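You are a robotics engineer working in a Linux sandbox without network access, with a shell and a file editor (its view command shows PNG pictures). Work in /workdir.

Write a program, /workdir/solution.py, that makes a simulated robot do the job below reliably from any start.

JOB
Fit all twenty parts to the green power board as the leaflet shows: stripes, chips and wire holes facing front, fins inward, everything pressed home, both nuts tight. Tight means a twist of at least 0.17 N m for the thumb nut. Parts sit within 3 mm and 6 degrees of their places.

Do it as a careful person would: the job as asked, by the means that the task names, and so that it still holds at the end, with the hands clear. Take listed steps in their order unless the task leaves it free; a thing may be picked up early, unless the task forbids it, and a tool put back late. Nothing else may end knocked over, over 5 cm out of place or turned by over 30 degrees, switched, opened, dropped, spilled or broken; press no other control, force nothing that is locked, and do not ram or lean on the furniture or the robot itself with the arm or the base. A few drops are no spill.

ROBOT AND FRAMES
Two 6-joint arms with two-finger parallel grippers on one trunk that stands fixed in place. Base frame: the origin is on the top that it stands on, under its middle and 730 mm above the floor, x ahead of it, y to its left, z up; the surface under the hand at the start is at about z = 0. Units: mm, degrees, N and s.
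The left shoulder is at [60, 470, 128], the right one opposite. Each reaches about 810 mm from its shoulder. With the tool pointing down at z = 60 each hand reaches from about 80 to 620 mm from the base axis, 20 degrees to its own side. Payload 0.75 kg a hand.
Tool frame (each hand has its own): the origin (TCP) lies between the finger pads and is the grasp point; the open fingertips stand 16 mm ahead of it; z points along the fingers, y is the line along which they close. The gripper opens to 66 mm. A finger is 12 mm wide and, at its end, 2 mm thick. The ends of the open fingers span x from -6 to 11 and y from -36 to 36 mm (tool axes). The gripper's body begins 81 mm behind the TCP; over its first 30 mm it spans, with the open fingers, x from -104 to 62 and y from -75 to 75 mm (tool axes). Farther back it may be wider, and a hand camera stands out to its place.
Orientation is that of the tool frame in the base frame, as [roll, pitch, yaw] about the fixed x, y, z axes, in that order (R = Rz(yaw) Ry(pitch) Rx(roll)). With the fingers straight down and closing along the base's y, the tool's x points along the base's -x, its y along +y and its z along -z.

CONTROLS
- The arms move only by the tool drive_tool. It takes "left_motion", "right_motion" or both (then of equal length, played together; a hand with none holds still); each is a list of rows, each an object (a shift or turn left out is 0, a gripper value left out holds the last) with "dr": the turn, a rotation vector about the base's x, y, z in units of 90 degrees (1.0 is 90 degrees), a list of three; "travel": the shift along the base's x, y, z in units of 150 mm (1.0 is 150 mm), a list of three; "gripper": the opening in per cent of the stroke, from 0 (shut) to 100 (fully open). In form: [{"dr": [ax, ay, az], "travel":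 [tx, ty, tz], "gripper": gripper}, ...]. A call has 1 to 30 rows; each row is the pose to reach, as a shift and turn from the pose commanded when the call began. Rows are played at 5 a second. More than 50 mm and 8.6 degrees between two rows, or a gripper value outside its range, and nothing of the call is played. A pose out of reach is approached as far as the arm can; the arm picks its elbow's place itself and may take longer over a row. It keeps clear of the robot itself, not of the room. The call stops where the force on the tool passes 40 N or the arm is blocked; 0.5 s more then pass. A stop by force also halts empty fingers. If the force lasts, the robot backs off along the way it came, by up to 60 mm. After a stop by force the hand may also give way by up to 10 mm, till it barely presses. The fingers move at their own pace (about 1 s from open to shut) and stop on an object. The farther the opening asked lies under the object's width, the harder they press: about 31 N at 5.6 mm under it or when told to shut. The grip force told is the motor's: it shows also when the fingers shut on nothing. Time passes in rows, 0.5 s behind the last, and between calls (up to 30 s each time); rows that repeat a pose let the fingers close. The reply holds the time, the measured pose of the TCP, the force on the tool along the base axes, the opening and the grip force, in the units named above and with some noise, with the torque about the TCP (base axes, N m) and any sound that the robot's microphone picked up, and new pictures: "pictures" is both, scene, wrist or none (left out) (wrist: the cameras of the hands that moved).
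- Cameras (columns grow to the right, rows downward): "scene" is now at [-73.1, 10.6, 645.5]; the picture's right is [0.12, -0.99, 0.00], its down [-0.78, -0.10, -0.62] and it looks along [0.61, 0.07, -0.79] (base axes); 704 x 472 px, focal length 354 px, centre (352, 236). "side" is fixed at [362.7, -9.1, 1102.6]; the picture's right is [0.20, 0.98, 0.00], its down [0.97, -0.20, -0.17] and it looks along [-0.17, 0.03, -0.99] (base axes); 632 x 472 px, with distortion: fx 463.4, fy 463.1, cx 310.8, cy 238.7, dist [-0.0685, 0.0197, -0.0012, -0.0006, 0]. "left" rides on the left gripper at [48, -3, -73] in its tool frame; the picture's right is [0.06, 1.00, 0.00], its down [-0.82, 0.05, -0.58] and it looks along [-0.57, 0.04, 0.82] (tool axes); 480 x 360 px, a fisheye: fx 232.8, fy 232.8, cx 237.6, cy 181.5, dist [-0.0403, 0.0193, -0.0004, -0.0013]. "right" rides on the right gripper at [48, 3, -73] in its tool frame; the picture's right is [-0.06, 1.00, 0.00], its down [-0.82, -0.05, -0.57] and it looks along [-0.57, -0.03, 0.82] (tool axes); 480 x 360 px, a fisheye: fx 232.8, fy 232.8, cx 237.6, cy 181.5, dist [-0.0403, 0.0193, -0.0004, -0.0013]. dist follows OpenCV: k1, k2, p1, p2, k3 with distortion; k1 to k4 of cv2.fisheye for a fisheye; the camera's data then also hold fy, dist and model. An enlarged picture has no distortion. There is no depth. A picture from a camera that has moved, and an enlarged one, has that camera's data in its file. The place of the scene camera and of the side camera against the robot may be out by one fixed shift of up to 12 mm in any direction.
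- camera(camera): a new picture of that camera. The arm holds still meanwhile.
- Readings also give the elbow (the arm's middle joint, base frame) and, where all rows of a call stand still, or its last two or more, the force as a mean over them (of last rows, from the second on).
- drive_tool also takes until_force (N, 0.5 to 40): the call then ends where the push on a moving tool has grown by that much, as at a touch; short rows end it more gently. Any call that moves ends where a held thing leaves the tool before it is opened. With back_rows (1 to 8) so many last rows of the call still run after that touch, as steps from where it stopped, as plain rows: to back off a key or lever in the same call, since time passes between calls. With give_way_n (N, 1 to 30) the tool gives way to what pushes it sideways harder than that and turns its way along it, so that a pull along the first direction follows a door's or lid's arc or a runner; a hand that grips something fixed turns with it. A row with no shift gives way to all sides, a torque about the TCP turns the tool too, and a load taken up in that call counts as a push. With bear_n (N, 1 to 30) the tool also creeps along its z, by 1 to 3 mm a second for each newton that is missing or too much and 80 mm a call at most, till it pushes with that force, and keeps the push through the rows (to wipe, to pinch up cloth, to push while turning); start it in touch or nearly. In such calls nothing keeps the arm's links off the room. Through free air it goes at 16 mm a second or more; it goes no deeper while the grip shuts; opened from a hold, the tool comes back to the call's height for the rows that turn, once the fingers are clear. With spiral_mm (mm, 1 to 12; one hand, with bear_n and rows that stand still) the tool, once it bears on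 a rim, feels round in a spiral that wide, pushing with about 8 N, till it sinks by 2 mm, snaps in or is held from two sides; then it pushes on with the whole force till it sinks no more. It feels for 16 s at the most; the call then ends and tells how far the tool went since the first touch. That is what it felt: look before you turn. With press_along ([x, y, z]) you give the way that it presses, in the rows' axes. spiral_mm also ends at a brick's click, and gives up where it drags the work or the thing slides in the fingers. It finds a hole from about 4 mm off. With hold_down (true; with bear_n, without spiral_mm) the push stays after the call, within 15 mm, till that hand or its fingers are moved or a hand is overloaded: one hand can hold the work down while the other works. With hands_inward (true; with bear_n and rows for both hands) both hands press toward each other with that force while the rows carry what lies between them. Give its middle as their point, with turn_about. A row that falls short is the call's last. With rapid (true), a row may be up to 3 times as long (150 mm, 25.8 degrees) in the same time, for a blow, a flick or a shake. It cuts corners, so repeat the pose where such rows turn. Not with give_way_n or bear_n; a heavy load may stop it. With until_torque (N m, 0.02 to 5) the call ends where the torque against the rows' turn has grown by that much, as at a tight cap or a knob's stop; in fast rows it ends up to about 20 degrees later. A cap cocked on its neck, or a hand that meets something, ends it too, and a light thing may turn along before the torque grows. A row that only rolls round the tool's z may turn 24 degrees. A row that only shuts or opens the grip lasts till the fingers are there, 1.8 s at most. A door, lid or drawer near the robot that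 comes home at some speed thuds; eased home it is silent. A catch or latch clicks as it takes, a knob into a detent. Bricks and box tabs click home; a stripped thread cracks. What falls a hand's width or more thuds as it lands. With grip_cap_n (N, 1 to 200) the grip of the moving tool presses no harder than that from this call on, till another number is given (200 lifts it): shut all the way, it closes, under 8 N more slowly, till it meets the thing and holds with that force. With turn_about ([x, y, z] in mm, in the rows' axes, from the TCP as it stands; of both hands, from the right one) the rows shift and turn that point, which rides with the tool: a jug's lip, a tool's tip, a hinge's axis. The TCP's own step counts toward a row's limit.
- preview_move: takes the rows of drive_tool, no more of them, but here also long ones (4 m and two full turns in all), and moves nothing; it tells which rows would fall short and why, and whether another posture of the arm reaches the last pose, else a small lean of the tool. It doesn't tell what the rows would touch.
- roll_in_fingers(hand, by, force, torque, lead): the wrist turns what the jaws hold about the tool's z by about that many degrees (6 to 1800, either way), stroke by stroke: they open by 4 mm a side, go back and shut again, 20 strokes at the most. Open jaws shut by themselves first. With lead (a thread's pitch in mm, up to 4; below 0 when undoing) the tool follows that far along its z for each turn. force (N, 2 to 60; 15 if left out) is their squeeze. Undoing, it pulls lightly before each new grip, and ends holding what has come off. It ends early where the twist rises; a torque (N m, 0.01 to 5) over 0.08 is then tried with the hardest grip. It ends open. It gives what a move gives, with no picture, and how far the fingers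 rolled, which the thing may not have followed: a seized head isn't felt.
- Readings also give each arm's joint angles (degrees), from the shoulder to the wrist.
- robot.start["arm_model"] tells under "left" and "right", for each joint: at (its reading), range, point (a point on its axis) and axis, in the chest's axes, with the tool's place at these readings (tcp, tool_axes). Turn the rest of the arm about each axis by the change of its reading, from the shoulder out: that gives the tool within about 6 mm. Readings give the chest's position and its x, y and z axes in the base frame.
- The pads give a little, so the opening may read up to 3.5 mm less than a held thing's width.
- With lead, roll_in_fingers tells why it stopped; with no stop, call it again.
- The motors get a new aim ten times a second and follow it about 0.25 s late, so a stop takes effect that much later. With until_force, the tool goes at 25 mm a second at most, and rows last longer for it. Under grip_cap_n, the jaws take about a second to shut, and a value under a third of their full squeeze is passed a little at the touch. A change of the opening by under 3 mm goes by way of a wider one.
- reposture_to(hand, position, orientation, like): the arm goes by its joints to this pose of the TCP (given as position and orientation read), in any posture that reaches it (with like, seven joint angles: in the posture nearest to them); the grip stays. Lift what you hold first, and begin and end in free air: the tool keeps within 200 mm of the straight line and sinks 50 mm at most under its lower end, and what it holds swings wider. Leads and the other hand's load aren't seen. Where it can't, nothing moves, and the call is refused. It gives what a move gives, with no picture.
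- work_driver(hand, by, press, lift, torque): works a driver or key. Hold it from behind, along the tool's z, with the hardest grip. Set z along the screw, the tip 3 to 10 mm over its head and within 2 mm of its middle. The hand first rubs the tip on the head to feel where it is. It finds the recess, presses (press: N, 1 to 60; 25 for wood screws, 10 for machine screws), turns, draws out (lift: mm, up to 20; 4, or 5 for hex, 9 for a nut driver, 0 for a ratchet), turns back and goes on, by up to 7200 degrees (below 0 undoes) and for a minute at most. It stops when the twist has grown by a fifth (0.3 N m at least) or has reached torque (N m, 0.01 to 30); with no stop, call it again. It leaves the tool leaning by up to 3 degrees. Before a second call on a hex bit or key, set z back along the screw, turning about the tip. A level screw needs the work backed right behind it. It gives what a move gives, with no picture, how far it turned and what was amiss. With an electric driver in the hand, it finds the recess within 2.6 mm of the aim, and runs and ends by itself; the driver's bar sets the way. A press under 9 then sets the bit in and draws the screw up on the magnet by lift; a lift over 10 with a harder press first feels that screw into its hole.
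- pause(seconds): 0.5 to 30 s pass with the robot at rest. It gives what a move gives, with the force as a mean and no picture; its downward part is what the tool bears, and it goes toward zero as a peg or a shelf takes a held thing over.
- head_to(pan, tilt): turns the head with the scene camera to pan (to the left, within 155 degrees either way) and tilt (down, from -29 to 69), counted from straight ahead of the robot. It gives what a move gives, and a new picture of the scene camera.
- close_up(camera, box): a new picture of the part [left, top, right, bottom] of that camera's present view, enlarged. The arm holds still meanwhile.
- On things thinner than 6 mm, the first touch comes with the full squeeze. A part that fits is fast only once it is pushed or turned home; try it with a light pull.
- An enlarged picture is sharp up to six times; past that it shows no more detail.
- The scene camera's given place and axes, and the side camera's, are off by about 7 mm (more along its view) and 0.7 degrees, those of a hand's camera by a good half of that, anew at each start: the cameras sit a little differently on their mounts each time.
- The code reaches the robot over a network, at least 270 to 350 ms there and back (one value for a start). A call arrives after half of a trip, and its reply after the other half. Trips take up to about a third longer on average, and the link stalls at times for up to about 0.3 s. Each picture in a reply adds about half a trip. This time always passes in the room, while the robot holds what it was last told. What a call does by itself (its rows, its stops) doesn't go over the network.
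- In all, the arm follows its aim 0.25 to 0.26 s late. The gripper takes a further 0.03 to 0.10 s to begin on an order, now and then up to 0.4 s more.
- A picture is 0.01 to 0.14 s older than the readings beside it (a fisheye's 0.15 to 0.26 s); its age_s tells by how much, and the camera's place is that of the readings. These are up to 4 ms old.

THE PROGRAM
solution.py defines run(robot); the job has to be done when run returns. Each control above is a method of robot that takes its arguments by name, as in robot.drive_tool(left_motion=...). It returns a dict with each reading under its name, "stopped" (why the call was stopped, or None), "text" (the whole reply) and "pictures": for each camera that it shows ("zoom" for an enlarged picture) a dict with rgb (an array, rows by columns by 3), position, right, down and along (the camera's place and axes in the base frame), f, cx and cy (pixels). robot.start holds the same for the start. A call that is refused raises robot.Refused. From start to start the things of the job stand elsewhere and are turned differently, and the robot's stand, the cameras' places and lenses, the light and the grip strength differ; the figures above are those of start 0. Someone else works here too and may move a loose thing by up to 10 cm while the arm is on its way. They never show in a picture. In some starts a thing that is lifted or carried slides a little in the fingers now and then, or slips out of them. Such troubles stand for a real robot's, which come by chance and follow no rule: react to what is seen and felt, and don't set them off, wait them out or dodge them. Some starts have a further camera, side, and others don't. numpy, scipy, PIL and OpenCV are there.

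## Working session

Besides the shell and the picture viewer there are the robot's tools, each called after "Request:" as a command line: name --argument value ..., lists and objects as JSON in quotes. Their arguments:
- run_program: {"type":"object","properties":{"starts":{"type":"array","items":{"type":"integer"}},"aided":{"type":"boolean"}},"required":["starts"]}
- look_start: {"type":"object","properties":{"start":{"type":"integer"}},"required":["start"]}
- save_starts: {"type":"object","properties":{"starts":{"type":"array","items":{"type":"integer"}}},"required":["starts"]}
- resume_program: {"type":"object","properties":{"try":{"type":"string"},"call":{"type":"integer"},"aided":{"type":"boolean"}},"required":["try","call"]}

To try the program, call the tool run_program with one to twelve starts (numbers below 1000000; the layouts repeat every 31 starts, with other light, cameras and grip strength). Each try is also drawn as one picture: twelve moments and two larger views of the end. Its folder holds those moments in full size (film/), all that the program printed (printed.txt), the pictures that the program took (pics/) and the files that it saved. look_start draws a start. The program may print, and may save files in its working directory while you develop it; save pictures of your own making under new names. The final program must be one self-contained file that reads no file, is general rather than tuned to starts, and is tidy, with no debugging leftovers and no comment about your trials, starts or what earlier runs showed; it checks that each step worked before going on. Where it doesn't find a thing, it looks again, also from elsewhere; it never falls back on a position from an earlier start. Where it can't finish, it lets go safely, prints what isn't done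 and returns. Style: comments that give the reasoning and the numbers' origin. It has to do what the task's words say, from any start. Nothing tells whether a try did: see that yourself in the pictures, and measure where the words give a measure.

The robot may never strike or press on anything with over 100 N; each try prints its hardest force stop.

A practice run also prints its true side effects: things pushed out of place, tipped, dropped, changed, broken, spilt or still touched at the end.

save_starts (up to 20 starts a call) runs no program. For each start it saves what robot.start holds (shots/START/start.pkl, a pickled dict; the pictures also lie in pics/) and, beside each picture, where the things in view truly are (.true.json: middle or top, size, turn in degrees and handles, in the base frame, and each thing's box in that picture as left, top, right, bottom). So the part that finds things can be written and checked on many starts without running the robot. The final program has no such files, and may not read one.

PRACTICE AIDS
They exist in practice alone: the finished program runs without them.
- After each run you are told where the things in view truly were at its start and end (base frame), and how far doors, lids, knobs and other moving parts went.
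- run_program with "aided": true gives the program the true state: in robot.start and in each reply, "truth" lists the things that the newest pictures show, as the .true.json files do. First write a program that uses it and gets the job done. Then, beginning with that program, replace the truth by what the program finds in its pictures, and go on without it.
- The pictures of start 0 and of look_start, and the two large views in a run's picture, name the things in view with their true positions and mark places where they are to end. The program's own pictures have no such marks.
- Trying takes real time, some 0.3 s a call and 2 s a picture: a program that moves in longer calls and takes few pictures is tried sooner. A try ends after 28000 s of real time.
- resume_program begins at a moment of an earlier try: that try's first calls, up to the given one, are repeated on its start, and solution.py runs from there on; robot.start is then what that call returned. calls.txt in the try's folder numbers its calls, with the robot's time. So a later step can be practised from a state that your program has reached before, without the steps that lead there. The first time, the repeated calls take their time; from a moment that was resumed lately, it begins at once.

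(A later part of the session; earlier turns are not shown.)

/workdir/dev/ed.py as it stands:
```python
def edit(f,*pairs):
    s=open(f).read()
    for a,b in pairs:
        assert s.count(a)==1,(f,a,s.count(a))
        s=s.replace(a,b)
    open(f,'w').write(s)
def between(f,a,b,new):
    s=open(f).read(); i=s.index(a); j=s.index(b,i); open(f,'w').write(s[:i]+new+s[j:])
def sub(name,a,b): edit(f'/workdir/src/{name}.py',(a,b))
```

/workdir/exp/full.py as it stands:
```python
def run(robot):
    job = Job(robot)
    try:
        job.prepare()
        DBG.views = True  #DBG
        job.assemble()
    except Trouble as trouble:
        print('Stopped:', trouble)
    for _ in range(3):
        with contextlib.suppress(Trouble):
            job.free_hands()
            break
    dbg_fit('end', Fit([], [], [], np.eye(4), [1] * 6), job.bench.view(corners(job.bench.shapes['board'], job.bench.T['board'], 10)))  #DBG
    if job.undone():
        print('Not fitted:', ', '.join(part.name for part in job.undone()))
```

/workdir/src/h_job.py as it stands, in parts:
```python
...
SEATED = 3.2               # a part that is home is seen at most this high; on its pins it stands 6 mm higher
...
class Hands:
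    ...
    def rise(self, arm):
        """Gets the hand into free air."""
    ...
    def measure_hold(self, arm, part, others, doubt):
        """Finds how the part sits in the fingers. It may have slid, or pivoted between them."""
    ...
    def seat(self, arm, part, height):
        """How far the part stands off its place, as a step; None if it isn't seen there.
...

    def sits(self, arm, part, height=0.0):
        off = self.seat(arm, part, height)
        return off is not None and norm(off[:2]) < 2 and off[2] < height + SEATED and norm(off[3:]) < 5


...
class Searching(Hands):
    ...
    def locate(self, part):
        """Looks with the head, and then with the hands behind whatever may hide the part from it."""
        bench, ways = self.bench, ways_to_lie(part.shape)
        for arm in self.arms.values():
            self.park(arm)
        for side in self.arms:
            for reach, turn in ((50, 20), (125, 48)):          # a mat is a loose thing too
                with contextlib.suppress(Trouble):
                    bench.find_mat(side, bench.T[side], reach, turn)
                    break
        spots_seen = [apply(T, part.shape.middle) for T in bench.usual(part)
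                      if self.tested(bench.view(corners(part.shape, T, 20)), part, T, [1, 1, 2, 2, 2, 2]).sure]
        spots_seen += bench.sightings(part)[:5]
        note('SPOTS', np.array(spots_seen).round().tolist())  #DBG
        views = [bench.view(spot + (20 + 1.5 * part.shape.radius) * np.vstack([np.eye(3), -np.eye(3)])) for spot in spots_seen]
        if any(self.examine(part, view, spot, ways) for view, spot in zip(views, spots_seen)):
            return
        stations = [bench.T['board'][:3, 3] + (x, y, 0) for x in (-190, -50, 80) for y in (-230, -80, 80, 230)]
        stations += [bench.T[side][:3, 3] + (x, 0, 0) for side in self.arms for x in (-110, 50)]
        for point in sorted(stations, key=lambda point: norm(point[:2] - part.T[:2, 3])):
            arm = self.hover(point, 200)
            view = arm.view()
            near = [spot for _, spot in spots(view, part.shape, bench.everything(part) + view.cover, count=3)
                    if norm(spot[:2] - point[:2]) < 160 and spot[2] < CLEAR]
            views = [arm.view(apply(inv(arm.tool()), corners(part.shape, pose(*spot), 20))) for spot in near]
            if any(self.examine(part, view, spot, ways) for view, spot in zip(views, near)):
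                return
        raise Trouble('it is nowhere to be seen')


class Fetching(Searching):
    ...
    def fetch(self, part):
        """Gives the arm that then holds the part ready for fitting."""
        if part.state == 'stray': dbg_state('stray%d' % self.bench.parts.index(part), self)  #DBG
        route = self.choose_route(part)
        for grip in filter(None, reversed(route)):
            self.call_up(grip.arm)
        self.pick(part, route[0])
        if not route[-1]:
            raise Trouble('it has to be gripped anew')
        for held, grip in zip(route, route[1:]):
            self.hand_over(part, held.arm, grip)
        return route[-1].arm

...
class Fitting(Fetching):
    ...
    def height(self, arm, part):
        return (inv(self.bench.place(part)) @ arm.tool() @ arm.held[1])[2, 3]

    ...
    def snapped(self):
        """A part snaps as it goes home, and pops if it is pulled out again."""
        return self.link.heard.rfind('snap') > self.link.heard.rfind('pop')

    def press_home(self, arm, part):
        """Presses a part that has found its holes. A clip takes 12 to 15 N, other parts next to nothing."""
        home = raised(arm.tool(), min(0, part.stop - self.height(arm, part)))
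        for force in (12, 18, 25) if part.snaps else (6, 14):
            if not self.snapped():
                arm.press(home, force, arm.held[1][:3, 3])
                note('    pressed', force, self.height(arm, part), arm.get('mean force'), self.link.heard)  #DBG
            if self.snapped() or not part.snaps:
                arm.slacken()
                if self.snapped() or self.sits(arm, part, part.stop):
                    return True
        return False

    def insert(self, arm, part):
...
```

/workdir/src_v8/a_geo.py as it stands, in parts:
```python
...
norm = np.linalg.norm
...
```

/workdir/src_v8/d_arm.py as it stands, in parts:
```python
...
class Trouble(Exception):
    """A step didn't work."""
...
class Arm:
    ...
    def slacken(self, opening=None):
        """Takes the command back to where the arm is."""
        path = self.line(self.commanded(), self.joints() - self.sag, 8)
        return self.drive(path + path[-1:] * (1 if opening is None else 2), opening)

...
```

```bash
cd /workdir/dev; cat > e6.py <<'EOF'
from ed import *
sub('h_job', '''    def sits(self, arm, part, height=0.0):
        off = self.seat(arm, part, height)
        return off is not None and norm(off[:2]) < 2 and off[2] < height + SEATED and norm(off[3:]) < 5
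''', '''    def sits(self, arm, part, height=0.0, unseen=False):
        """Whether the part is seen in its place at that height; `unseen` if it can't be made out."""
        off = self.seat(arm, part, height)
        return unseen if off is None else norm(off[:2]) < 2 and off[2] < height + SEATED and norm(off[3:]) < 5
''')
sub('h_job', '''                arm.slacken()
                if self.snapped() or self.sits(arm, part, part.stop):
                    return True
        return False
''', '''                # The fingers may hide too much of it. Then their depth has to tell, till they have let go.
                deep = force > 10 and self.height(arm, part) < part.stop + 1
                arm.slacken()
                if self.snapped() or self.sits(arm, part, part.stop, deep):
                    return True
        return False
''')
sub('h_job', '''        if not route[-1]:
            raise Trouble('it has to be gripped anew')
''', '''        if not route[-1]:
            self.rise(route[0].arm)
            self.measure_hold(route[0].arm, part, [], [2, 1, 3, 3, 3, 3])
            raise Trouble('it has to be gripped anew')
''')
sub('h_job', '''        stations += [bench.T[side][:3, 3] + (x, 0, 0) for side in self.arms for x in (-110, 50)]
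''', '''        stations += [bench.T[side][:3, 3] + (x, 0, 0) for side in self.arms for x in (-110, 50)]
        stations += [np.array([40.0, y, 0]) for y in (-190, 190)]          # beside the mast
''')
EOF
python e6.py; cd ..; for s in 33 35 37 38 40 41 42; do echo "== $s"; grep -E "TROUBLE|DONE|DROPPED|FOUND|GRIP" runs/039_start$s/log.txt | cut -c1-190; done
```

```text
== 33
22 17s GRIP large transformer [('right', 0.7, 41.5, [0, 0, 21, 0, 0, 90])]
37 55s TROUBLE before out of reach
37 55s DROPPED large transformer
52 74s FOUND large transformer stray [ 344.42 -237.87   20.77   -1.12    0.13  165.23]
52 74s GRIP large transformer [('right', 0.0, 41.5, [0, 0, 21, 0, 0, 90])]
81 122s DONE large transformer
81 122s GRIP front heat sink [('left', 0.5, 24, [0, 0, 24, 0, 0, 90])]
99 158s DROPPED front heat sink
113 179s FOUND front heat sink stray [282.78 130.68  37.04  44.11 -83.15  39.47]
113 179s GRIP front heat sink [('left', 1.6, 41.6, [-2, -1, 21, -81, 47, -47]), ('right', 1.8, 41.6, [2, -21, 21, 81, -47, -47]), ('left', 4.2, 24, [0, 0, 24, 0, 0, 90])]
139 241s TROUBLE front heat sink the fingers did not get it
163 290s FOUND front heat sink stray [142.22 164.57  16.04 -26.96 -90.59 -22.63]
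167 290s GRIP front heat sink [('left', 2.2, 41.6, [-2, -21, 21, -62, 80, -80]), ('right', 9.3, 24, [0, 0, 24, -12, -12, -89])]
217 386s DONE front heat sink
== 35
22 16s GRIP red card [('right', 0.6, 5, [-2, 0, 20, 0, 0, 90])]
39 56s DROPPED red card
53 74s FOUND red card stray [ 304.83 -205.01   21.97  -23.7    -1.19 -173.39]
53 74s GRIP red card [('right', 14.7, 39.6, [0, 0, 31, 0, 0, 180]), ('left', 0.3, 39.6, [0, 0, 20, 180, 0, 0]), ('right', 0.0, 5, [-2, 0, 20, 0, 0, 90])]
69 110s TROUBLE red card it slipped out of the fingers
85 127s FOUND red card stray [ 279.65 -226.33   19.83   72.08   70.3   -73.63]
85 127s GRIP red card [('right', 2.1, 39.6, [0, 0, 27, -127, 0, 127]), ('left', 5.1, 5, [-2, 0, 20, -6, -6, -90])]
97 154s TROUBLE red card the fingers did not get it
112 171s FOUND red card stray [ 278.38 -226.82   16.52   73.12   62.48  -69.5 ]
112 171s GRIP red card [('right', 6.9, 39.6, [0, 0, 27, 0, -90, 0]), ('left', 5.8, 5, [-2, 0, 20, -6, -6, -90])]
167 260s DONE red card
168 260s GRIP rear heat sink [('left', 0.0, 24, [0, 0, 24, 0, 0, -90])]
181 284s DROPPED rear heat sink
195 304s FOUND rear heat sink stray [331.71 213.05  11.24 -49.67 -45.44 -83.4 ]
195 304s GRIP rear heat sink [('left', 19.1, 41.6, [0, 0, 21, -81, 47, -47]), ('right', 1.8, 41.6, [2, -21, 21, 81, -47, -47]), ('left', 4.4, 24, [0, 0, 24, -6, -6, -90])]
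207 342s TROUBLE rear heat sink the hand met something
224 367s FOUND rear heat sink stray [331.4  213.28  11.15 -49.64 -45.29 -83.42]
224 367s GRIP rear heat sink [('left', 17.4, 41.6, [-2, -1, 21, 62, 80, 80]), ('right', 1.8, 41.6, [2, -21, 21, 76, -58, -58]), ('left', 7.0, 24, [0, 0, 24, -12, -12, -89])]
231 394s TROUBLE rear heat sink the hand met something
247 414s FOUND rear heat sink stray [330.87 213.65  11.55 -49.71 -45.41 -83.41]
247 414s GRIP rear heat sink [('left', 23.6, 41.6, [-2, -1, 21, -81, 47, -47]), ('right', 1.8, 41.6, [2, -21, 21, 81, -47, -47]), ('left', 4.4, 24, [0, 0, 24, -6, -6, -90])]
259 452s TROUBLE rear heat sink the hand met something
276 477s FOUND rear heat sink stray [331.48 212.85  11.26 -49.77 -45.3  -83.38]
276 477s GRIP rear heat sink [('left', 10.0, 41.6, [0, 22, 21, -76, 58, -58]), None]
289 512s TROUBLE rear heat sink the fingers did not get down to it
305 537s FOUND rear heat sink stray [331.61 213.05  11.24 -49.7  -45.25 -83.32]
305 537s GRIP rear heat sink [('left', 25.2, 41.6, [0, 0, 21, -81, 47, -47]), ('right', 1.8, 41.6, [2, -21, 21, 81, -47, -47]), ('left', 4.4, 24, [0, 0, 24, -6, -6, -90])]
317 574s TROUBLE rear heat sink the hand met something
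334 599s FOUND rear heat sink stray [331.63 213.08  11.13 -49.71 -45.35 -83.4 ]
334 599s GRIP rear heat sink [('left', 20.0, 41.6, [-2, -1, 21, 62, 80, 80]), ('right', 1.8, 41.6, [2, -21, 21, 76, -58, -58]), ('left', 7.0, 24, [0, 0, 24, -12, -12, -89])]
341 627s TROUBLE rear heat sink the hand met something
== 37
22 17s GRIP fuse [('right', 0.4, 9.6, [0, 0, -4, 0, 0, 90])]
38 58s DROPPED fuse
52 74s FOUND fuse stray [ 270.5  -172.7     5.79 -103.07   22.08  126.42]
52 74s GRIP fuse [('right', 7.3, 9.6, [0, 0, -4, 0, 0, 90])]
83 125s TROUBLE fuse it is not seen in the fingers
103 155s FOUND fuse stray [ 130.14 -169.37    5.46    0.54  119.66    0.67]
103 155s GRIP fuse [('right', 7.6, 9.6, [0, 0, -4, 0, 0, 90])]
134 207s DONE fuse
135 207s GRIP striped capacitor 3 [('left', 0.0, 30, [0, 0, 12, 0, 0, -90])]
153 249s DROPPED striped capacitor 3
167 265s FOUND striped capacitor 3 stray [226.8  344.41  31.4  -46.59  90.41  69.03]
168 265s GRIP striped capacitor 3 [('left', 2.3, 30, [2, 0, 11, -143, 0, 110]), ('right', 5.4, 30, [0, 0, 12, 6, -6, 90])]
173 306s TROUBLE striped capacitor 3 it lies another way round
174 306s GRIP striped capacitor 3 [('left', 1.8, 30, [-2, -1, 11, -27, 102, 21]), ('right', 8.6, 30, [0, 0, 12, 16, -9, 119])]
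180 351s TROUBLE striped capacitor 3 it lies another way round
181 351s GRIP striped capacitor 3 [('left', 2.9, 30, [2, 0, 11, 0, -105, 0]), ('right', 6.7, 30, [0, 0, 12, 6, -6, 90])]
235 466s DONE striped capacitor 3
== 38
22 14s GRIP blue card [('right', 0.0, 5, [-2, 0, 20, 0, 0, 90])]
40 53s DROPPED blue card
54 69s FOUND blue card stray [ 268.96 -167.92    7.41  -34.95  -69.83  -56.13]
54 69s GRIP blue card [('right', 11.5, 51.6, [0, 0, 18, 127, 0, 127]), ('left', 4.7, 5, [-2, 0, 20, -12, -12, -89])]
107 162s DONE blue card
107 162s GRIP front heat sink [('left', 0.6, 24, [0, 0, 24, 0, 0, 90])]
122 188s DROPPED front heat sink
136 206s FOUND front heat sink stray [334.94 299.06  30.95   1.58  89.12  -2.04]
136 206s GRIP front heat sink [('left', 5.9, 41.6, [0, 22, 21, -81, -47, 47]), None]
146 234s TROUBLE front heat sink it has to be gripped anew
166 266s FOUND front heat sink stray [108.17 175.99  16.35  20.43  84.21 -22.83]
169 266s GRIP front heat sink [('left', 2.2, 41.6, [2, -21, 21, 76, -58, -58]), ('right', 8.2, 24, [0, 0, 24, -12, -12, -89])]
176 291s TROUBLE front heat sink it is not where it was
191 316s FOUND front heat sink stray [100.61 265.43  16.36  23.34  84.43 -24.39]
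192 316s GRIP front heat sink [('left', 2.2, 41.6, [2, -21, 21, 76, -58, -58]), ('right', 8.2, 24, [0, 0, 24, -12, -12, -89])]
244 409s DONE front heat sink
== 40
22 16s GRIP large transformer [('right', 1.5, 41.5, [0, 0, 21, 12, -12, 89])]
37 52s DROPPED large transformer
51 68s FOUND large transformer stray [ 329.95 -315.76   45.09 -111.22  -42.85  101.39]
52 68s GRIP large transformer [('right', 25.6, 54, [-4, 0, 33, 0, -75, 0]), ('left', 2.6, 54, [-2, 0, 17, 156, 0, 90]), ('right', 3.5, 41.5, [0, 0, 21, 12, -12, 89])]
71 117s TROUBLE large transformer the robot refused: it found no way there; nothing moved
91 145s FOUND large transformer stray [ 165.73 -166.99   23.54  129.54   -2.14  123.52]
91 145s GRIP large transformer [('right', 1.1, 54, [2, 0, 17, 156, 0, -90]), ('left', 4.0, 41.5, [0, 0, 21, -17, -17, -89])]
141 240s DONE large transformer
142 240s GRIP rear heat sink [('left', 0.0, 24, [0, 0, 24, 0, 0, -90])]
155 264s DROPPED rear heat sink
226 387s TROUBLE rear heat sink it is nowhere to be seen
302 533s TROUBLE rear heat sink it is nowhere to be seen
378 676s TROUBLE rear heat sink it is nowhere to be seen
448 796s TROUBLE rear heat sink it is nowhere to be seen
526 939s TROUBLE rear heat sink it is nowhere to be seen
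602 1085s TROUBLE rear heat sink it is nowhere to be seen
== 41
22 15s GRIP ring choke [('right', 1.1, 18, [0, 0, 10, 6, -6, 90])]
39 54s TROUBLE before out of reach
39 54s DROPPED ring choke
54 76s FOUND ring choke stray [428.69 -49.54  33.4  -76.6  -69.25 -72.1 ]
54 76s GRIP ring choke [('right', 0.3, 40, [-2, 0, 20, 69, 69, 69]), ('left', 6.7, 36, [0, 0, 20, 0, -38, 0])]
111 188s DONE ring choke
111 188s GRIP clamp bar [('left', 5.0, 40, [0, 0, 2, 0, 0, -90])]
125 215s DROPPED clamp bar
139 232s FOUND clamp bar stray [ 443.04  260.83    9.45 -135.89 -117.44    0.01]
139 232s GRIP clamp bar [('left', 18.4, 40, [0, 25, 0, -127, -127, 0]), ('right', 5.6, 40, [0, 0, 2, 35, -35, 85])]
152 259s TROUBLE clamp bar the fingers did not get it
167 276s FOUND clamp bar stray [442.51 253.8    1.26   1.7    0.06  90.04]
167 276s TROUBLE clamp bar no grip reaches it
181 299s FOUND clamp bar stray [ 442.74  253.18   12.18  125.55 -126.11   -3.49]
181 299s GRIP clamp bar [('left', 13.3, 40, [0, 0, 8, 0, 0, -90]), ('right', 2.0, 40, [0, -25, 7, 127, 127, 0]), ('left', 0.0, 40, [0, 0, 2, 0, 0, -90])]
232 401s DONE clamp bar
== 42
23 14s GRIP rear heat sink [('left', 0.0, 24, [0, 0, 24, 0, 0, -90])]
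39 52s DROPPED rear heat sink
54 72s FOUND rear heat sink stray [351.01 407.03  28.26  -0.01  78.34   0.53]
54 72s GRIP rear heat sink [('left', 2.7, 41.6, [2, -1, 21, 52, -91, -91]), ('right', 1.8, 41.6, [-2, -21, 21, 81, 47, 47]), ('left', 5.5, 24, [0, 0, 24, -6, -6, -90])]
94 162s TROUBLE rear heat sink the other hand does not see it
119 210s FOUND rear heat sink stray [ 155.07 -120.99   14.11   24.17  -84.97   22.61]
119 210s GRIP rear heat sink [('right', 2.8, 41.6, [-2, -21, 21, -62, 80, -80]), ('left', 7.0, 24, [0, 0, 24, -12, -12, -89])]
170 306s DONE rear heat sink
171 306s GRIP terminal block [('right', 0.0, 24, [0, 0, 5, 0, 0, 0])]
185 336s DROPPED terminal block
200 353s FOUND terminal block stray [ 139.88 -244.64   12.52  -34.21 -108.12  109.76]
201 353s GRIP terminal block [('right', 4.6, 14, [0, -10, 8, 69, 69, -69]), ('left', 10.1, 14, [0, 0, 5, -12, -12, -89])]
214 389s TROUBLE terminal block it slipped out of the fingers
288 508s TROUBLE terminal block it is nowhere to be seen
357 609s TROUBLE terminal block it is nowhere to be seen
429 721s TROUBLE terminal block it is nowhere to be seen
500 832s TROUBLE terminal block it is nowhere to be seen
572 947s TROUBLE terminal block it is nowhere to be seen
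```

```bash
cd /workdir; python build.py exp/full.py; wc -l solution.py; ls runs | sed -E 's/^[0-9]+_start//' | sort -n | uniq -c | awk '{printf "%s(%s) ", $2, $1}'; cp -r src src_v9
```

```text
2347 solution.py
0(2) 1(16) 2(9) 3(6) 4(2) 5(5) 6(1) 7(13) 8(1) 9(2) 10(3) 11(1) 31(7) 32(6) 33(8) 34(6) 35(8) 36(6) 37(6) 38(6) 39(6) 40(6) 41(6) 42(6) 
```

Request:
run_program --starts '[62,63,64,65,66,67,68,69,70,71,72,73]'

```text
start 62: the program ran to its end; ended at 1255 s after 805 calls; force stops 0; side effects: none; picture: runs/040_start62/film.png
truly, at the start (base frame, mm): transistor heat sink middle [322.0, 416.0, 32.0], turned -77.0 degrees; transistor heat sink middle [351.0, 288.0, 32.0], turned -77.0 degrees; cooling fan middle [419.0, 298.0, 39.0], turned 13.0 degrees; clamp bar middle [393.0, 416.0, 19.0], turned -77.0 degrees; film capacitor middle [257.0, 431.0, 24.0], turned -77.0 degrees; film capacitor middle [272.0, 364.0, 24.0], turned -77.0 degrees; large transformer middle [357.0, -269.0, 33.0], turned -105.0 degrees; small transformer middle [250.0, -365.0, 24.0], turned -105.0 degrees; ring choke middle [333.0, -354.0, 31.0], turned -15.0 degrees; relay middle [187.0, -344.0, 22.0], turned -105.0 degrees; thumb nut middle [286.0, 301.0, 22.0], turned -77.0 degrees; thumb nut middle [299.0, 242.0, 22.0], turned -77.0 degrees; striped capacitor middle [197.0, 419.0, 34.0], turned -77.0 degrees; striped capacitor middle [211.0, 357.0, 34.0], turned 13.0 degrees; striped capacitor middle [224.0, 294.0, 34.0], turned 103.0 degrees; striped capacitor middle [238.0, 232.0, 34.0], turned -77.0 degrees
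truly, at the end (base frame, mm): transistor heat sink middle [437.0, 80.0, 40.0], turned -90.0 degrees; transistor heat sink middle [383.0, 80.0, 40.0], turned 90.0 degrees; cooling fan middle [410.0, 145.0, 47.0], turned 90.0 degrees; clamp bar middle [410.0, 80.0, 68.0], turned -90.0 degrees; film capacitor middle [338.0, 120.0, 32.0], turned -90.0 degrees; film capacitor middle [338.0, 62.0, 32.0], turned -90.0 degrees; large transformer middle [422.0, -16.0, 41.0], turned -90.0 degrees; small transformer middle [348.0, 4.0, 32.0], turned -90.0 degrees; ring choke middle [434.0, -89.0, 39.0], turned 90.0 degrees; relay middle [388.0, -89.0, 30.0], turned -90.0 degrees; thumb nut middle [410.0, 110.0, 81.0], turned -92.0 degrees; thumb nut middle [410.0, 50.0, 81.0], turned -88.0 degrees; striped capacitor middle [290.0, 135.0, 42.0], turned -90.0 degrees; striped capacitor middle [290.0, 93.0, 42.0], turned -90.0 degrees; striped capacitor middle [290.0, 51.0, 42.0], turned -90.0 degrees; striped capacitor middle [290.0, 9.0, 42.0], turned -90.0 degrees

start 63: the program ran to its end; ended at 1304 s after 798 calls; force stops 0; side effects: none; picture: runs/040_start63/film.png
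truly, at the start (base frame, mm): transistor heat sink middle [331.0, 484.0, 32.0], turned -89.0 degrees; transistor heat sink middle [333.0, 353.0, 32.0], turned -89.0 degrees; cooling fan middle [402.0, 349.0, 39.0], turned 1.0 degrees; clamp bar middle [401.0, 470.0, 19.0], turned -89.0 degrees; film capacitor middle [270.0, 513.0, 24.0], turned -89.0 degrees; film capacitor middle [271.0, 444.0, 24.0], turned -89.0 degrees; large transformer middle [451.0, -199.0, 33.0], turned -79.0 degrees; small transformer middle [397.0, -332.0, 24.0], turned -79.0 degrees; ring choke middle [467.0, -285.0, 31.0], turned 11.0 degrees; relay middle [332.0, -341.0, 22.0], turned -79.0 degrees; thumb nut middle [272.0, 379.0, 22.0], turned -89.0 degrees; thumb nut middle [273.0, 319.0, 22.0], turned -89.0 degrees; striped capacitor middle [209.0, 513.0, 34.0], turned -89.0 degrees; striped capacitor middle [210.0, 449.0, 34.0], turned 1.0 degrees; striped capacitor middle [211.0, 385.0, 34.0], turned 91.0 degrees; striped capacitor middle [212.0, 322.0, 34.0], turned -89.0 degrees
truly, at the end (base frame, mm): transistor heat sink middle [436.0, 130.0, 40.0], turned -90.0 degrees; transistor heat sink middle [383.0, 130.0, 40.0], turned 90.0 degrees; cooling fan middle [410.0, 195.0, 47.0], turned 90.0 degrees; clamp bar middle [411.0, 130.0, 68.0], turned -90.0 degrees; film capacitor middle [338.0, 170.0, 32.0], turned -89.0 degrees; film capacitor middle [338.0, 112.0, 32.0], turned -90.0 degrees; large transformer middle [422.0, 34.0, 41.0], turned -90.0 degrees; small transformer middle [348.0, 54.0, 32.0], turned -90.0 degrees; ring choke middle [434.0, -39.0, 39.0], turned 90.0 degrees; relay middle [388.0, -39.0, 30.0], turned -90.0 degrees; thumb nut middle [410.0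, 160.0, 81.0], turned -98.0 degrees; thumb nut middle [410.0, 100.0, 81.0], turned -103.0 degrees; striped capacitor middle [290.0, 185.0, 42.0], turned -90.0 degrees; striped capacitor middle [290.0, 143.0, 42.0], turned -90.0 degrees; striped capacitor middle [290.0, 101.0, 42.0], turned -90.0 degrees; striped capacitor middle [291.0, 59.0, 42.0], turned -90.0 degrees

start 64: the program ran to its end; ended at 1364 s after 845 calls; force stops 0; side effects: none; picture: runs/040_start64/film.png
truly, at the start (base frame, mm): transistor heat sink middle [342.0, 416.0, 32.0], turned -95.0 degrees; transistor heat sink middle [330.0, 286.0, 32.0], turned -95.0 degrees; cooling fan middle [399.0, 274.0, 39.0], turned -5.0 degrees; clamp bar middle [409.0, 395.0, 19.0], turned -95.0 degrees; film capacitor middle [284.0, 451.0, 24.0], turned -95.0 degrees; film capacitor middle [278.0, 382.0, 24.0], turned -95.0 degrees; large transformer middle [332.0, -285.0, 33.0], turned -100.0 degrees; small transformer middle [233.0, -390.0, 24.0], turned -100.0 degrees; ring choke middle [316.0, -372.0, 31.0], turned -10.0 degrees; relay middle [169.0, -375.0, 22.0], turned -100.0 degrees; thumb nut middle [272.0, 318.0, 22.0], turned -95.0 degrees; thumb nut middle [267.0, 258.0, 22.0], turned -95.0 degrees; striped capacitor middle [223.0, 457.0, 34.0], turned -95.0 degrees; striped capacitor middle [218.0, 393.0, 34.0], turned -5.0 degrees; striped capacitor middle [212.0, 330.0, 34.0], turned 85.0 degrees; striped capacitor middle [206.0, 267.0, 34.0], turned -95.0 degrees
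truly, at the end (base frame, mm): transistor heat sink middle [387.0, 80.0, 40.0], turned -90.0 degrees; transistor heat sink middle [334.0, 80.0, 40.0], turned 90.0 degrees; cooling fan middle [361.0, 146.0, 47.0], turned 90.0 degrees; clamp bar middle [361.0, 79.0, 68.0], turned -90.0 degrees; film capacitor middle [288.0, 120.0, 32.0], turned -90.0 degrees; film capacitor middle [288.0, 62.0, 32.0], turned -90.0 degrees; large transformer middle [372.0, -16.0, 41.0], turned -90.0 degrees; small transformer middle [298.0, 4.0, 32.0], turned -90.0 degrees; ring choke middle [384.0, -89.0, 39.0], turned 90.0 degrees; relay middle [338.0, -89.0, 30.0], turned -90.0 degrees; thumb nut middle [360.0, 110.0, 81.0], turned -151.0 degrees; thumb nut middle [360.0, 50.0, 81.0], turned -131.0 degrees; striped capacitor middle [240.0, 135.0, 42.0], turned -90.0 degrees; striped capacitor middle [240.0, 93.0, 42.0], turned -90.0 degrees; striped capacitor middle [241.0, 51.0, 42.0], turned -90.0 degrees; striped capacitor middle [240.0, 9.0, 42.0], turned -90.0 degrees
TROUBLE 43 relay the hand met something

start 65: the program ran to its end; ended at 1474 s after 911 calls; force stops 0; side effects: none; picture: runs/040_start65/film.png
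truly, at the start (base frame, mm): transistor heat sink middle [362.0, 493.0, 32.0], turned -90.0 degrees; transistor heat sink middle [361.0, 362.0, 32.0], turned -90.0 degrees; cooling fan middle [430.0, 356.0, 39.0], turned 0.0 degrees; clamp bar middle [431.0, 477.0, 19.0], turned -90.0 degrees; film capacitor middle [301.0, 522.0, 24.0], turned -90.0 degrees; film capacitor middle [301.0, 453.0, 24.0], turned -90.0 degrees; large transformer middle [459.0, -242.0, 33.0], turned -101.0 degrees; small transformer middle [359.0, -345.0, 24.0], turned -101.0 degrees; ring choke middle [442.0, -328.0, 31.0], turned -11.0 degrees; relay middle [295.0, -328.0, 22.0], turned -101.0 degrees; thumb nut middle [301.0, 388.0, 22.0], turned -90.0 degrees; thumb nut middle [300.0, 328.0, 22.0], turned -90.0 degrees; striped capacitor middle [240.0, 523.0, 34.0], turned -90.0 degrees; striped capacitor middle [240.0, 460.0, 34.0], turned 0.0 degrees; striped capacitor middle [239.0, 396.0, 34.0], turned 90.0 degrees; striped capacitor middle [239.0, 332.0, 34.0], turned -90.0 degrees
truly, at the end (base frame, mm): transistor heat sink middle [437.0, 130.0, 40.0], turned -90.0 degrees; transistor heat sink middle [384.0, 130.0, 40.0], turned 90.0 degrees; cooling fan middle [410.0, 194.0, 47.0], turned 90.0 degrees; clamp bar middle [410.0, 129.0, 68.0], turned -92.0 degrees; film capacitor middle [338.0, 170.0, 32.0], turned -90.0 degrees; film capacitor middle [338.0, 112.0, 32.0], turned -90.0 degrees; large transformer middle [422.0, 34.0, 41.0], turned -90.0 degrees; small transformer middle [348.0, 54.0, 32.0], turned -90.0 degrees; ring choke middle [434.0, -39.0, 39.0], turned 90.0 degrees; relay middle [388.0, -39.0, 30.0], turned -90.0 degrees; thumb nut middle [410.0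, 160.0, 81.0], turned -169.0 degrees; thumb nut middle [410.0, 100.0, 81.0], turned 102.0 degrees; striped capacitor middle [291.0, 185.0, 42.0], turned -90.0 degrees; striped capacitor middle [290.0, 143.0, 42.0], turned -90.0 degrees; striped capacitor middle [291.0, 101.0, 42.0], turned -90.0 degrees; striped capacitor middle [290.0, 59.0, 42.0], turned -90.0 degrees
TROUBLE 388 right thumb nut it is not where it was
TROUBLE 477 right thumb nut the nut is not on its post

start 66: the program ran to its end; ended at 1217 s after 731 calls; force stops 0; side effects: none; picture: runs/040_start66/film.png
truly, at the start (base frame, mm): transistor heat sink middle [332.0, 424.0, 32.0], turned -94.0 degrees; transistor heat sink middle [322.0, 294.0, 32.0], turned -94.0 degrees; cooling fan middle [391.0, 283.0, 39.0], turned -4.0 degrees; clamp bar middle [400.0, 403.0, 19.0], turned -94.0 degrees; film capacitor middle [274.0, 458.0, 24.0], turned -94.0 degrees; film capacitor middle [269.0, 389.0, 24.0], turned -94.0 degrees; large transformer middle [392.0, -245.0, 33.0], turned -87.0 degrees; small transformer middle [320.0, -369.0, 24.0], turned -87.0 degrees; ring choke middle [396.0, -333.0, 31.0], turned 3.0 degrees; relay middle [254.0, -369.0, 22.0], turned -87.0 degrees; thumb nut middle [264.0, 325.0, 22.0], turned -94.0 degrees; thumb nut middle [259.0, 265.0, 22.0], turned -94.0 degrees; striped capacitor middle [213.0, 464.0, 34.0], turned -94.0 degrees; striped capacitor middle [208.0, 400.0, 34.0], turned -4.0 degrees; striped capacitor middle [203.0, 337.0, 34.0], turned 86.0 degrees; striped capacitor middle [198.0, 273.0, 34.0], turned -94.0 degrees
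truly, at the end (base frame, mm): transistor heat sink middle [387.0, 80.0, 40.0], turned -90.0 degrees; transistor heat sink middle [334.0, 80.0, 40.0], turned 90.0 degrees; cooling fan middle [361.0, 146.0, 47.0], turned 90.0 degrees; clamp bar middle [360.0, 79.0, 68.0], turned -90.0 degrees; film capacitor middle [288.0, 120.0, 32.0], turned -90.0 degrees; film capacitor middle [288.0, 62.0, 32.0], turned -90.0 degrees; large transformer middle [372.0, -16.0, 41.0], turned -90.0 degrees; small transformer middle [298.0, 4.0, 32.0], turned -90.0 degrees; ring choke middle [384.0, -89.0, 39.0], turned 90.0 degrees; relay middle [338.0, -89.0, 30.0], turned -90.0 degrees; thumb nut middle [360.0, 110.0, 81.0], turned -95.0 degrees; thumb nut middle [360.0, 50.0, 81.0], turned -86.0 degrees; striped capacitor middle [240.0, 135.0, 42.0], turned -90.0 degrees; striped capacitor middle [240.0, 93.0, 42.0], turned -90.0 degrees; striped capacitor middle [240.0, 51.0, 42.0], turned -90.0 degrees; striped capacitor middle [240.0, 9.0, 42.0], turned -90.0 degrees

start 67: the program ran to its end; ended at 1325 s after 763 calls; force stops 0; side effects: none; picture: runs/040_start67/film.png
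truly, at the start (base frame, mm): transistor heat sink middle [346.0, 451.0, 32.0], turned -96.0 degrees; transistor heat sink middle [333.0, 320.0, 32.0], turned -96.0 degrees; cooling fan middle [401.0, 308.0, 39.0], turned -6.0 degrees; clamp bar middle [413.0, 428.0, 19.0], turned -96.0 degrees; film capacitor middle [289.0, 485.0, 24.0], turned -96.0 degrees; film capacitor middle [282.0, 417.0, 24.0], turned -96.0 degrees; large transformer middle [470.0, -242.0, 33.0], turned -94.0 degrees; small transformer middle [383.0, -356.0, 24.0], turned -94.0 degrees; ring choke middle [463.0, -330.0, 31.0], turned -4.0 degrees; relay middle [317.0, -348.0, 22.0], turned -94.0 degrees; thumb nut middle [275.0, 353.0, 22.0], turned -96.0 degrees; thumb nut middle [269.0, 293.0, 22.0], turned -96.0 degrees; striped capacitor middle [228.0, 492.0, 34.0], turned -96.0 degrees; striped capacitor middle [221.0, 429.0, 34.0], turned -6.0 degrees; striped capacitor middle [215.0, 366.0, 34.0], turned 84.0 degrees; striped capacitor middle [209.0, 302.0, 34.0], turned -96.0 degrees
truly, at the end (base frame, mm): transistor heat sink middle [436.0, 130.0, 40.0], turned -90.0 degrees; transistor heat sink middle [383.0, 130.0, 40.0], turned 90.0 degrees; cooling fan middle [411.0, 195.0, 47.0], turned 90.0 degrees; clamp bar middle [409.0, 130.0, 68.0], turned -90.0 degrees; film capacitor middle [338.0, 170.0, 32.0], turned -90.0 degrees; film capacitor middle [338.0, 112.0, 32.0], turned -90.0 degrees; large transformer middle [422.0, 34.0, 41.0], turned -90.0 degrees; small transformer middle [348.0, 54.0, 32.0], turned -90.0 degrees; ring choke middle [434.0, -39.0, 39.0], turned 90.0 degrees; relay middle [388.0, -39.0, 30.0], turned -90.0 degrees; thumb nut middle [410.0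, 160.0, 81.0], turned -162.0 degrees; thumb nut middle [410.0, 100.0, 81.0], turned -158.0 degrees; striped capacitor middle [290.0, 185.0, 42.0], turned -90.0 degrees; striped capacitor middle [290.0, 143.0, 42.0], turned -90.0 degrees; striped capacitor middle [290.0, 101.0, 42.0], turned -90.0 degrees; striped capacitor middle [290.0, 59.0, 42.0], turned -90.0 degrees

start 68: the program ran to its end; ended at 1290 s after 787 calls; force stops 0; side effects: none; picture: runs/040_start68/film.png
truly, at the start (base frame, mm): transistor heat sink middle [327.0, 418.0, 32.0], turned -89.0 degrees; transistor heat sink middle [329.0, 287.0, 32.0], turned -89.0 degrees; cooling fan middle [398.0, 283.0, 39.0], turned 1.0 degrees; clamp bar middle [396.0, 404.0, 19.0], turned -89.0 degrees; film capacitor middle [266.0, 446.0, 24.0], turned -89.0 degrees; film capacitor middle [267.0, 377.0, 24.0], turned -89.0 degrees; large transformer middle [405.0, -308.0, 33.0], turned -108.0 degrees; small transformer middle [294.0, -398.0, 24.0], turned -108.0 degrees; ring choke middle [378.0, -392.0, 31.0], turned -18.0 degrees; relay middle [232.0, -375.0, 22.0], turned -108.0 degrees; thumb nut middle [268.0, 313.0, 22.0], turned -89.0 degrees; thumb nut middle [269.0, 253.0, 22.0], turned -89.0 degrees; striped capacitor middle [205.0, 446.0, 34.0], turned -89.0 degrees; striped capacitor middle [205.0, 383.0, 34.0], turned 1.0 degrees; striped capacitor middle [206.0, 319.0, 34.0], turned 91.0 degrees; striped capacitor middle [207.0, 255.0, 34.0], turned -89.0 degrees
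truly, at the end (base frame, mm): transistor heat sink middle [386.0, 80.0, 40.0], turned -90.0 degrees; transistor heat sink middle [334.0, 80.0, 40.0], turned 90.0 degrees; cooling fan middle [360.0, 144.0, 47.0], turned 90.0 degrees; clamp bar middle [361.0, 80.0, 68.0], turned -90.0 degrees; film capacitor middle [288.0, 120.0, 32.0], turned -90.0 degrees; film capacitor middle [288.0, 62.0, 32.0], turned -90.0 degrees; large transformer middle [372.0, -16.0, 41.0], turned -90.0 degrees; small transformer middle [298.0, 4.0, 32.0], turned -90.0 degrees; ring choke middle [384.0, -89.0, 39.0], turned 90.0 degrees; relay middle [338.0, -89.0, 30.0], turned -91.0 degrees; thumb nut middle [360.0, 110.0, 81.0], turned -101.0 degrees; thumb nut middle [360.0, 50.0, 81.0], turned -118.0 degrees; striped capacitor middle [240.0, 135.0, 42.0], turned -90.0 degrees; striped capacitor middle [241.0, 93.0, 42.0], turned -90.0 degrees; striped capacitor middle [241.0, 52.0, 42.0], turned -90.0 degrees; striped capacitor middle [240.0, 9.0, 42.0], turned -90.0 degrees

start 69: the program ran to its end; ended at 1379 s after 799 calls; force stops 0; side effects: none; picture: runs/040_start69/film.png
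truly, at the start (base frame, mm): transistor heat sink middle [333.0, 425.0, 32.0], turned -92.0 degrees; transistor heat sink middle [328.0, 294.0, 32.0], turned -92.0 degrees; cooling fan middle [397.0, 286.0, 39.0], turned -2.0 degrees; clamp bar middle [401.0, 407.0, 19.0], turned -92.0 degrees; film capacitor middle [273.0, 456.0, 24.0], turned -92.0 degrees; film capacitor middle [271.0, 387.0, 24.0], turned -92.0 degrees; large transformer middle [374.0, -266.0, 33.0], turned -94.0 degrees; small transformer middle [289.0, -381.0, 24.0], turned -94.0 degrees; ring choke middle [369.0, -353.0, 31.0], turned -4.0 degrees; relay middle [223.0, -373.0, 22.0], turned -94.0 degrees; thumb nut middle [268.0, 323.0, 22.0], turned -92.0 degrees; thumb nut middle [266.0, 263.0, 22.0], turned -92.0 degrees; striped capacitor middle [212.0, 459.0, 34.0], turned -92.0 degrees; striped capacitor middle [210.0, 396.0, 34.0], turned -2.0 degrees; striped capacitor middle [207.0, 332.0, 34.0], turned 88.0 degrees; striped capacitor middle [205.0, 269.0, 34.0], turned -92.0 degrees
truly, at the end (base frame, mm): transistor heat sink middle [387.0, 80.0, 40.0], turned -90.0 degrees; transistor heat sink middle [333.0, 80.0, 40.0], turned 90.0 degrees; cooling fan middle [359.0, 145.0, 47.0], turned 90.0 degrees; clamp bar middle [360.0, 81.0, 68.0], turned -90.0 degrees; film capacitor middle [288.0, 120.0, 32.0], turned -90.0 degrees; film capacitor middle [288.0, 62.0, 32.0], turned -90.0 degrees; large transformer middle [372.0, -16.0, 41.0], turned -90.0 degrees; small transformer middle [298.0, 4.0, 32.0], turned -90.0 degrees; ring choke middle [384.0, -89.0, 39.0], turned 90.0 degrees; relay middle [338.0, -89.0, 30.0], turned -90.0 degrees; thumb nut middle [360.0,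 110.0, 81.0], turned -145.0 degrees; thumb nut middle [360.0, 50.0, 81.0], turned -141.0 degrees; striped capacitor middle [241.0, 135.0, 42.0], turned -90.0 degrees; striped capacitor middle [240.0, 93.0, 42.0], turned -90.0 degrees; striped capacitor middle [240.0, 51.0, 42.0], turned -90.0 degrees; striped capacitor middle [240.0, 9.0, 42.0], turned -90.0 degrees
TROUBLE 678 striped capacitor 4 it is not seen in the fingers

start 70: the program ran to its end; ended at 1910 s after 1018 calls; force stops 0; side effects: none; picture: runs/040_start70/film.png
truly, at the start (base frame, mm): transistor heat sink middle [353.0, 419.0, 32.0], turned -83.0 degrees; transistor heat sink middle [368.0, 288.0, 32.0], turned -83.0 degrees; cooling fan middle [437.0, 291.0, 39.0], turned 7.0 degrees; clamp bar middle [423.0, 411.0, 19.0], turned -83.0 degrees; film capacitor middle [289.0, 440.0, 24.0], turned -83.0 degrees; film capacitor middle [297.0, 372.0, 24.0], turned -83.0 degrees; large transformer middle [412.0, -281.0, 33.0], turned -75.0 degrees; small transformer middle [367.0, -417.0, 24.0], turned -75.0 degrees; ring choke middle [434.0, -366.0, 31.0], turned 15.0 degrees; relay middle [302.0, -430.0, 22.0], turned -75.0 degrees; thumb nut middle [305.0, 308.0, 22.0], turned -83.0 degrees; thumb nut middle [312.0, 248.0, 22.0], turned -83.0 degrees; striped capacitor middle [228.0, 434.0, 34.0], turned -83.0 degrees; striped capacitor middle [236.0, 371.0, 34.0], turned 7.0 degrees; striped capacitor middle [243.0, 308.0, 34.0], turned 97.0 degrees; striped capacitor middle [251.0, 244.0, 34.0], turned -83.0 degrees
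truly, at the end (base frame, mm): transistor heat sink middle [437.0, 81.0, 40.0], turned -90.0 degrees; transistor heat sink middle [383.0, 80.0, 40.0], turned 90.0 degrees; cooling fan middle [409.0, 146.0, 47.0], turned 90.0 degrees; clamp bar middle [410.0, 80.0, 69.0], turned -90.0 degrees; film capacitor middle [338.0, 120.0, 32.0], turned -90.0 degrees; film capacitor middle [338.0, 62.0, 32.0], turned -90.0 degrees; large transformer middle [422.0, -15.0, 41.0], turned -90.0 degrees; small transformer middle [348.0, 5.0, 32.0], turned -90.0 degrees; ring choke middle [434.0, -89.0, 39.0], turned 91.0 degrees; relay middle [388.0, -88.0, 30.0], turned -90.0 degrees; thumb nut middle [305.0, 308.0, 22.0], turned -83.0 degrees; thumb nut middle [181.0, 151.0, 8.0], turned -37.0 degrees; striped capacitor middle [228.0, 434.0, 34.0], turned -83.0 degrees; striped capacitor middle [236.0, 371.0, 34.0], turned 7.0 degrees; striped capacitor middle [243.0, 308.0, 34.0], turned 97.0 degrees; striped capacitor middle [251.0, 244.0, 34.0], turned -83.0 degrees
TROUBLE 368 clamp bar no bearings
TROUBLE 434 right thumb nut no bearings
TROUBLE 477 right thumb nut no bearings
TROUBLE 534 right thumb nut the other hand does not see it
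TROUBLE 586 right thumb nut the other hand does not see it
TROUBLE 646 right thumb nut no bearings
TROUBLE 691 right thumb nut no bearings
TROUBLE 737 right thumb nut no bearings
TROUBLE 781 right thumb nut no bearings
TROUBLE 825 right thumb nut no bearings
TROUBLE 894 right thumb nut no bearings
TROUBLE 961 right thumb nut no bearings
TROUBLE 1005 right thumb nut no bearings
Stopped: right thumb nut: no bearings
Not fitted: right thumb nut, left thumb nut, striped capacitor 1, striped capacitor 2, striped capacitor 3, striped capacitor 4, red card, blue card

start 71: the program ran to its end; ended at 2025 s after 1317 calls; force stops 0; side effects: none; picture: runs/040_start71/film.png
truly, at the start (base frame, mm): transistor heat sink middle [317.0, 404.0, 32.0], turned -84.0 degrees; transistor heat sink middle [331.0, 274.0, 32.0], turned -84.0 degrees; cooling fan middle [401.0, 276.0, 39.0], turned 6.0 degrees; clamp bar middle [388.0, 396.0, 19.0], turned -84.0 degrees; film capacitor middle [254.0, 426.0, 24.0], turned -84.0 degrees; film capacitor middle [261.0, 357.0, 24.0], turned -84.0 degrees; large transformer middle [367.0, -322.0, 33.0], turned -127.0 degrees; small transformer middle [233.0, -372.0, 24.0], turned -127.0 degrees; ring choke middle [315.0, -393.0, 31.0], turned -37.0 degrees; relay middle [182.0, -330.0, 22.0], turned -127.0 degrees; thumb nut middle [268.0, 293.0, 22.0], turned -84.0 degrees; thumb nut middle [275.0, 234.0, 22.0], turned -84.0 degrees; striped capacitor middle [193.0, 420.0, 34.0], turned -84.0 degrees; striped capacitor middle [200.0, 357.0, 34.0], turned 6.0 degrees; striped capacitor middle [207.0, 294.0, 34.0], turned 96.0 degrees; striped capacitor middle [214.0, 230.0, 34.0], turned -84.0 degrees
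truly, at the end (base frame, mm): transistor heat sink middle [437.0, 80.0, 40.0], turned -90.0 degrees; transistor heat sink middle [383.0, 80.0, 40.0], turned 91.0 degrees; cooling fan middle [409.0, 144.0, 47.0], turned 90.0 degrees; clamp bar middle [411.0, 80.0, 68.0], turned -89.0 degrees; film capacitor middle [338.0, 120.0, 32.0], turned -90.0 degrees; film capacitor middle [338.0, 62.0, 32.0], turned -90.0 degrees; large transformer middle [422.0, -16.0, 41.0], turned -90.0 degrees; small transformer middle [348.0, 4.0, 32.0], turned -90.0 degrees; ring choke middle [434.0, -89.0, 39.0], turned 90.0 degrees; relay middle [388.0, -89.0, 30.0], turned -90.0 degrees; thumb nut middle [410.0, 110.0, 81.0], turned -67.0 degrees; thumb nut middle [410.0, 50.0, 81.0], turned 176.0 degrees; striped capacitor middle [291.0, 135.0, 42.0], turned -90.0 degrees; striped capacitor middle [290.0, 92.0, 42.0], turned -90.0 degrees; striped capacitor middle [290.0, 51.0, 42.0], turned -90.0 degrees; striped capacitor middle [290.0, 8.0, 42.0], turned -90.0 degrees
TROUBLE 521 left thumb nut it is not where it was
TROUBLE 614 left thumb nut the nut is not on its post
TROUBLE 651 left thumb nut the fingers did not get down to it
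TROUBLE 1126 red card it would not go in
TROUBLE 1164 red card the fingers did not get it
TROUBLE 1197 red card the fingers did not get it

start 72: the program ran to its end; ended at 1288 s after 775 calls; force stops 0; side effects: none; picture: runs/040_start72/film.png
truly, at the start (base frame, mm): transistor heat sink middle [407.0, 474.0, 32.0], turned -94.0 degrees; transistor heat sink middle [397.0, 343.0, 32.0], turned -94.0 degrees; cooling fan middle [466.0, 333.0, 39.0], turned -4.0 degrees; clamp bar middle [475.0, 454.0, 19.0], turned -94.0 degrees; film capacitor middle [348.0, 507.0, 24.0], turned -94.0 degrees; film capacitor middle [343.0, 438.0, 24.0], turned -94.0 degrees; large transformer middle [319.0, -227.0, 33.0], turned -99.0 degrees; small transformer middle [223.0, -334.0, 24.0], turned -99.0 degrees; ring choke middle [305.0, -314.0, 31.0], turned -9.0 degrees; relay middle [159.0, -321.0, 22.0], turned -99.0 degrees; thumb nut middle [339.0, 374.0, 22.0], turned -94.0 degrees; thumb nut middle [335.0, 314.0, 22.0], turned -94.0 degrees; striped capacitor middle [287.0, 512.0, 34.0], turned -94.0 degrees; striped capacitor middle [283.0, 449.0, 34.0], turned -4.0 degrees; striped capacitor middle [278.0, 385.0, 34.0], turned 86.0 degrees; striped capacitor middle [274.0, 322.0, 34.0], turned -94.0 degrees
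truly, at the end (base frame, mm): transistor heat sink middle [437.0, 130.0, 40.0], turned -90.0 degrees; transistor heat sink middle [383.0, 130.0, 40.0], turned 90.0 degrees; cooling fan middle [410.0, 196.0, 47.0], turned 90.0 degrees; clamp bar middle [411.0, 131.0, 68.0], turned -90.0 degrees; film capacitor middle [338.0, 170.0, 32.0], turned -90.0 degrees; film capacitor middle [338.0, 112.0, 32.0], turned -90.0 degrees; large transformer middle [422.0, 34.0, 41.0], turned -90.0 degrees; small transformer middle [348.0, 54.0, 32.0], turned -90.0 degrees; ring choke middle [434.0, -39.0, 39.0], turned 90.0 degrees; relay middle [388.0, -39.0, 30.0], turned -90.0 degrees; thumb nut middle [410.0, 160.0, 81.0], turned -165.0 degrees; thumb nut middle [410.0, 100.0, 81.0], turned -162.0 degrees; striped capacitor middle [291.0, 185.0, 42.0], turned -90.0 degrees; striped capacitor middle [290.0, 143.0, 42.0], turned -90.0 degrees; striped capacitor middle [290.0, 101.0, 42.0], turned -90.0 degrees; striped capacitor middle [290.0, 60.0, 42.0], turned -90.0 degrees

start 73: the program ran to its end; ended at 1248 s after 790 calls; force stops 0; side effects: none; picture: runs/040_start73/film.png
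truly, at the start (base frame, mm): transistor heat sink middle [323.0, 436.0, 32.0], turned -90.0 degrees; transistor heat sink middle [323.0, 305.0, 32.0], turned -90.0 degrees; cooling fan middle [392.0, 300.0, 39.0], turned 0.0 degrees; clamp bar middle [392.0, 421.0, 19.0], turned -90.0 degrees; film capacitor middle [262.0, 465.0, 24.0], turned -90.0 degrees; film capacitor middle [262.0, 396.0, 24.0], turned -90.0 degrees; large transformer middle [336.0, -319.0, 33.0], turned -115.0 degrees; small transformer middle [215.0, -396.0, 24.0], turned -115.0 degrees; ring choke middle [300.0, -399.0, 31.0], turned -25.0 degrees; relay middle [157.0, -365.0, 22.0], turned -115.0 degrees; thumb nut middle [262.0, 332.0, 22.0], turned -90.0 degrees; thumb nut middle [262.0, 272.0, 22.0], turned -90.0 degrees; striped capacitor middle [201.0, 466.0, 34.0], turned -90.0 degrees; striped capacitor middle [201.0, 402.0, 34.0], turned 0.0 degrees; striped capacitor middle [201.0, 339.0, 34.0], turned 90.0 degrees; striped capacitor middle [201.0, 275.0, 34.0], turned -90.0 degrees
truly, at the end (base frame, mm): transistor heat sink middle [387.0, 80.0, 40.0], turned -90.0 degrees; transistor heat sink middle [333.0, 80.0, 40.0], turned 90.0 degrees; cooling fan middle [360.0, 145.0, 47.0], turned 90.0 degrees; clamp bar middle [360.0, 80.0, 68.0], turned -90.0 degrees; film capacitor middle [288.0, 120.0, 32.0], turned -90.0 degrees; film capacitor middle [288.0, 62.0, 32.0], turned -90.0 degrees; large transformer middle [372.0, -16.0, 41.0], turned -90.0 degrees; small transformer middle [298.0, 4.0, 32.0], turned -90.0 degrees; ring choke middle [384.0, -89.0, 39.0], turned 90.0 degrees; relay middle [338.0, -89.0, 30.0], turned -90.0 degrees; thumb nut middle [360.0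, 110.0, 81.0], turned -118.0 degrees; thumb nut middle [360.0, 50.0, 81.0], turned -112.0 degrees; striped capacitor middle [240.0, 135.0, 42.0], turned -90.0 degrees; striped capacitor middle [240.0, 93.0, 42.0], turned -90.0 degrees; striped capacitor middle [241.0, 51.0, 42.0], turned -90.0 degrees; striped capacitor middle [241.0, 9.0, 42.0], turned -90.0 degrees
```

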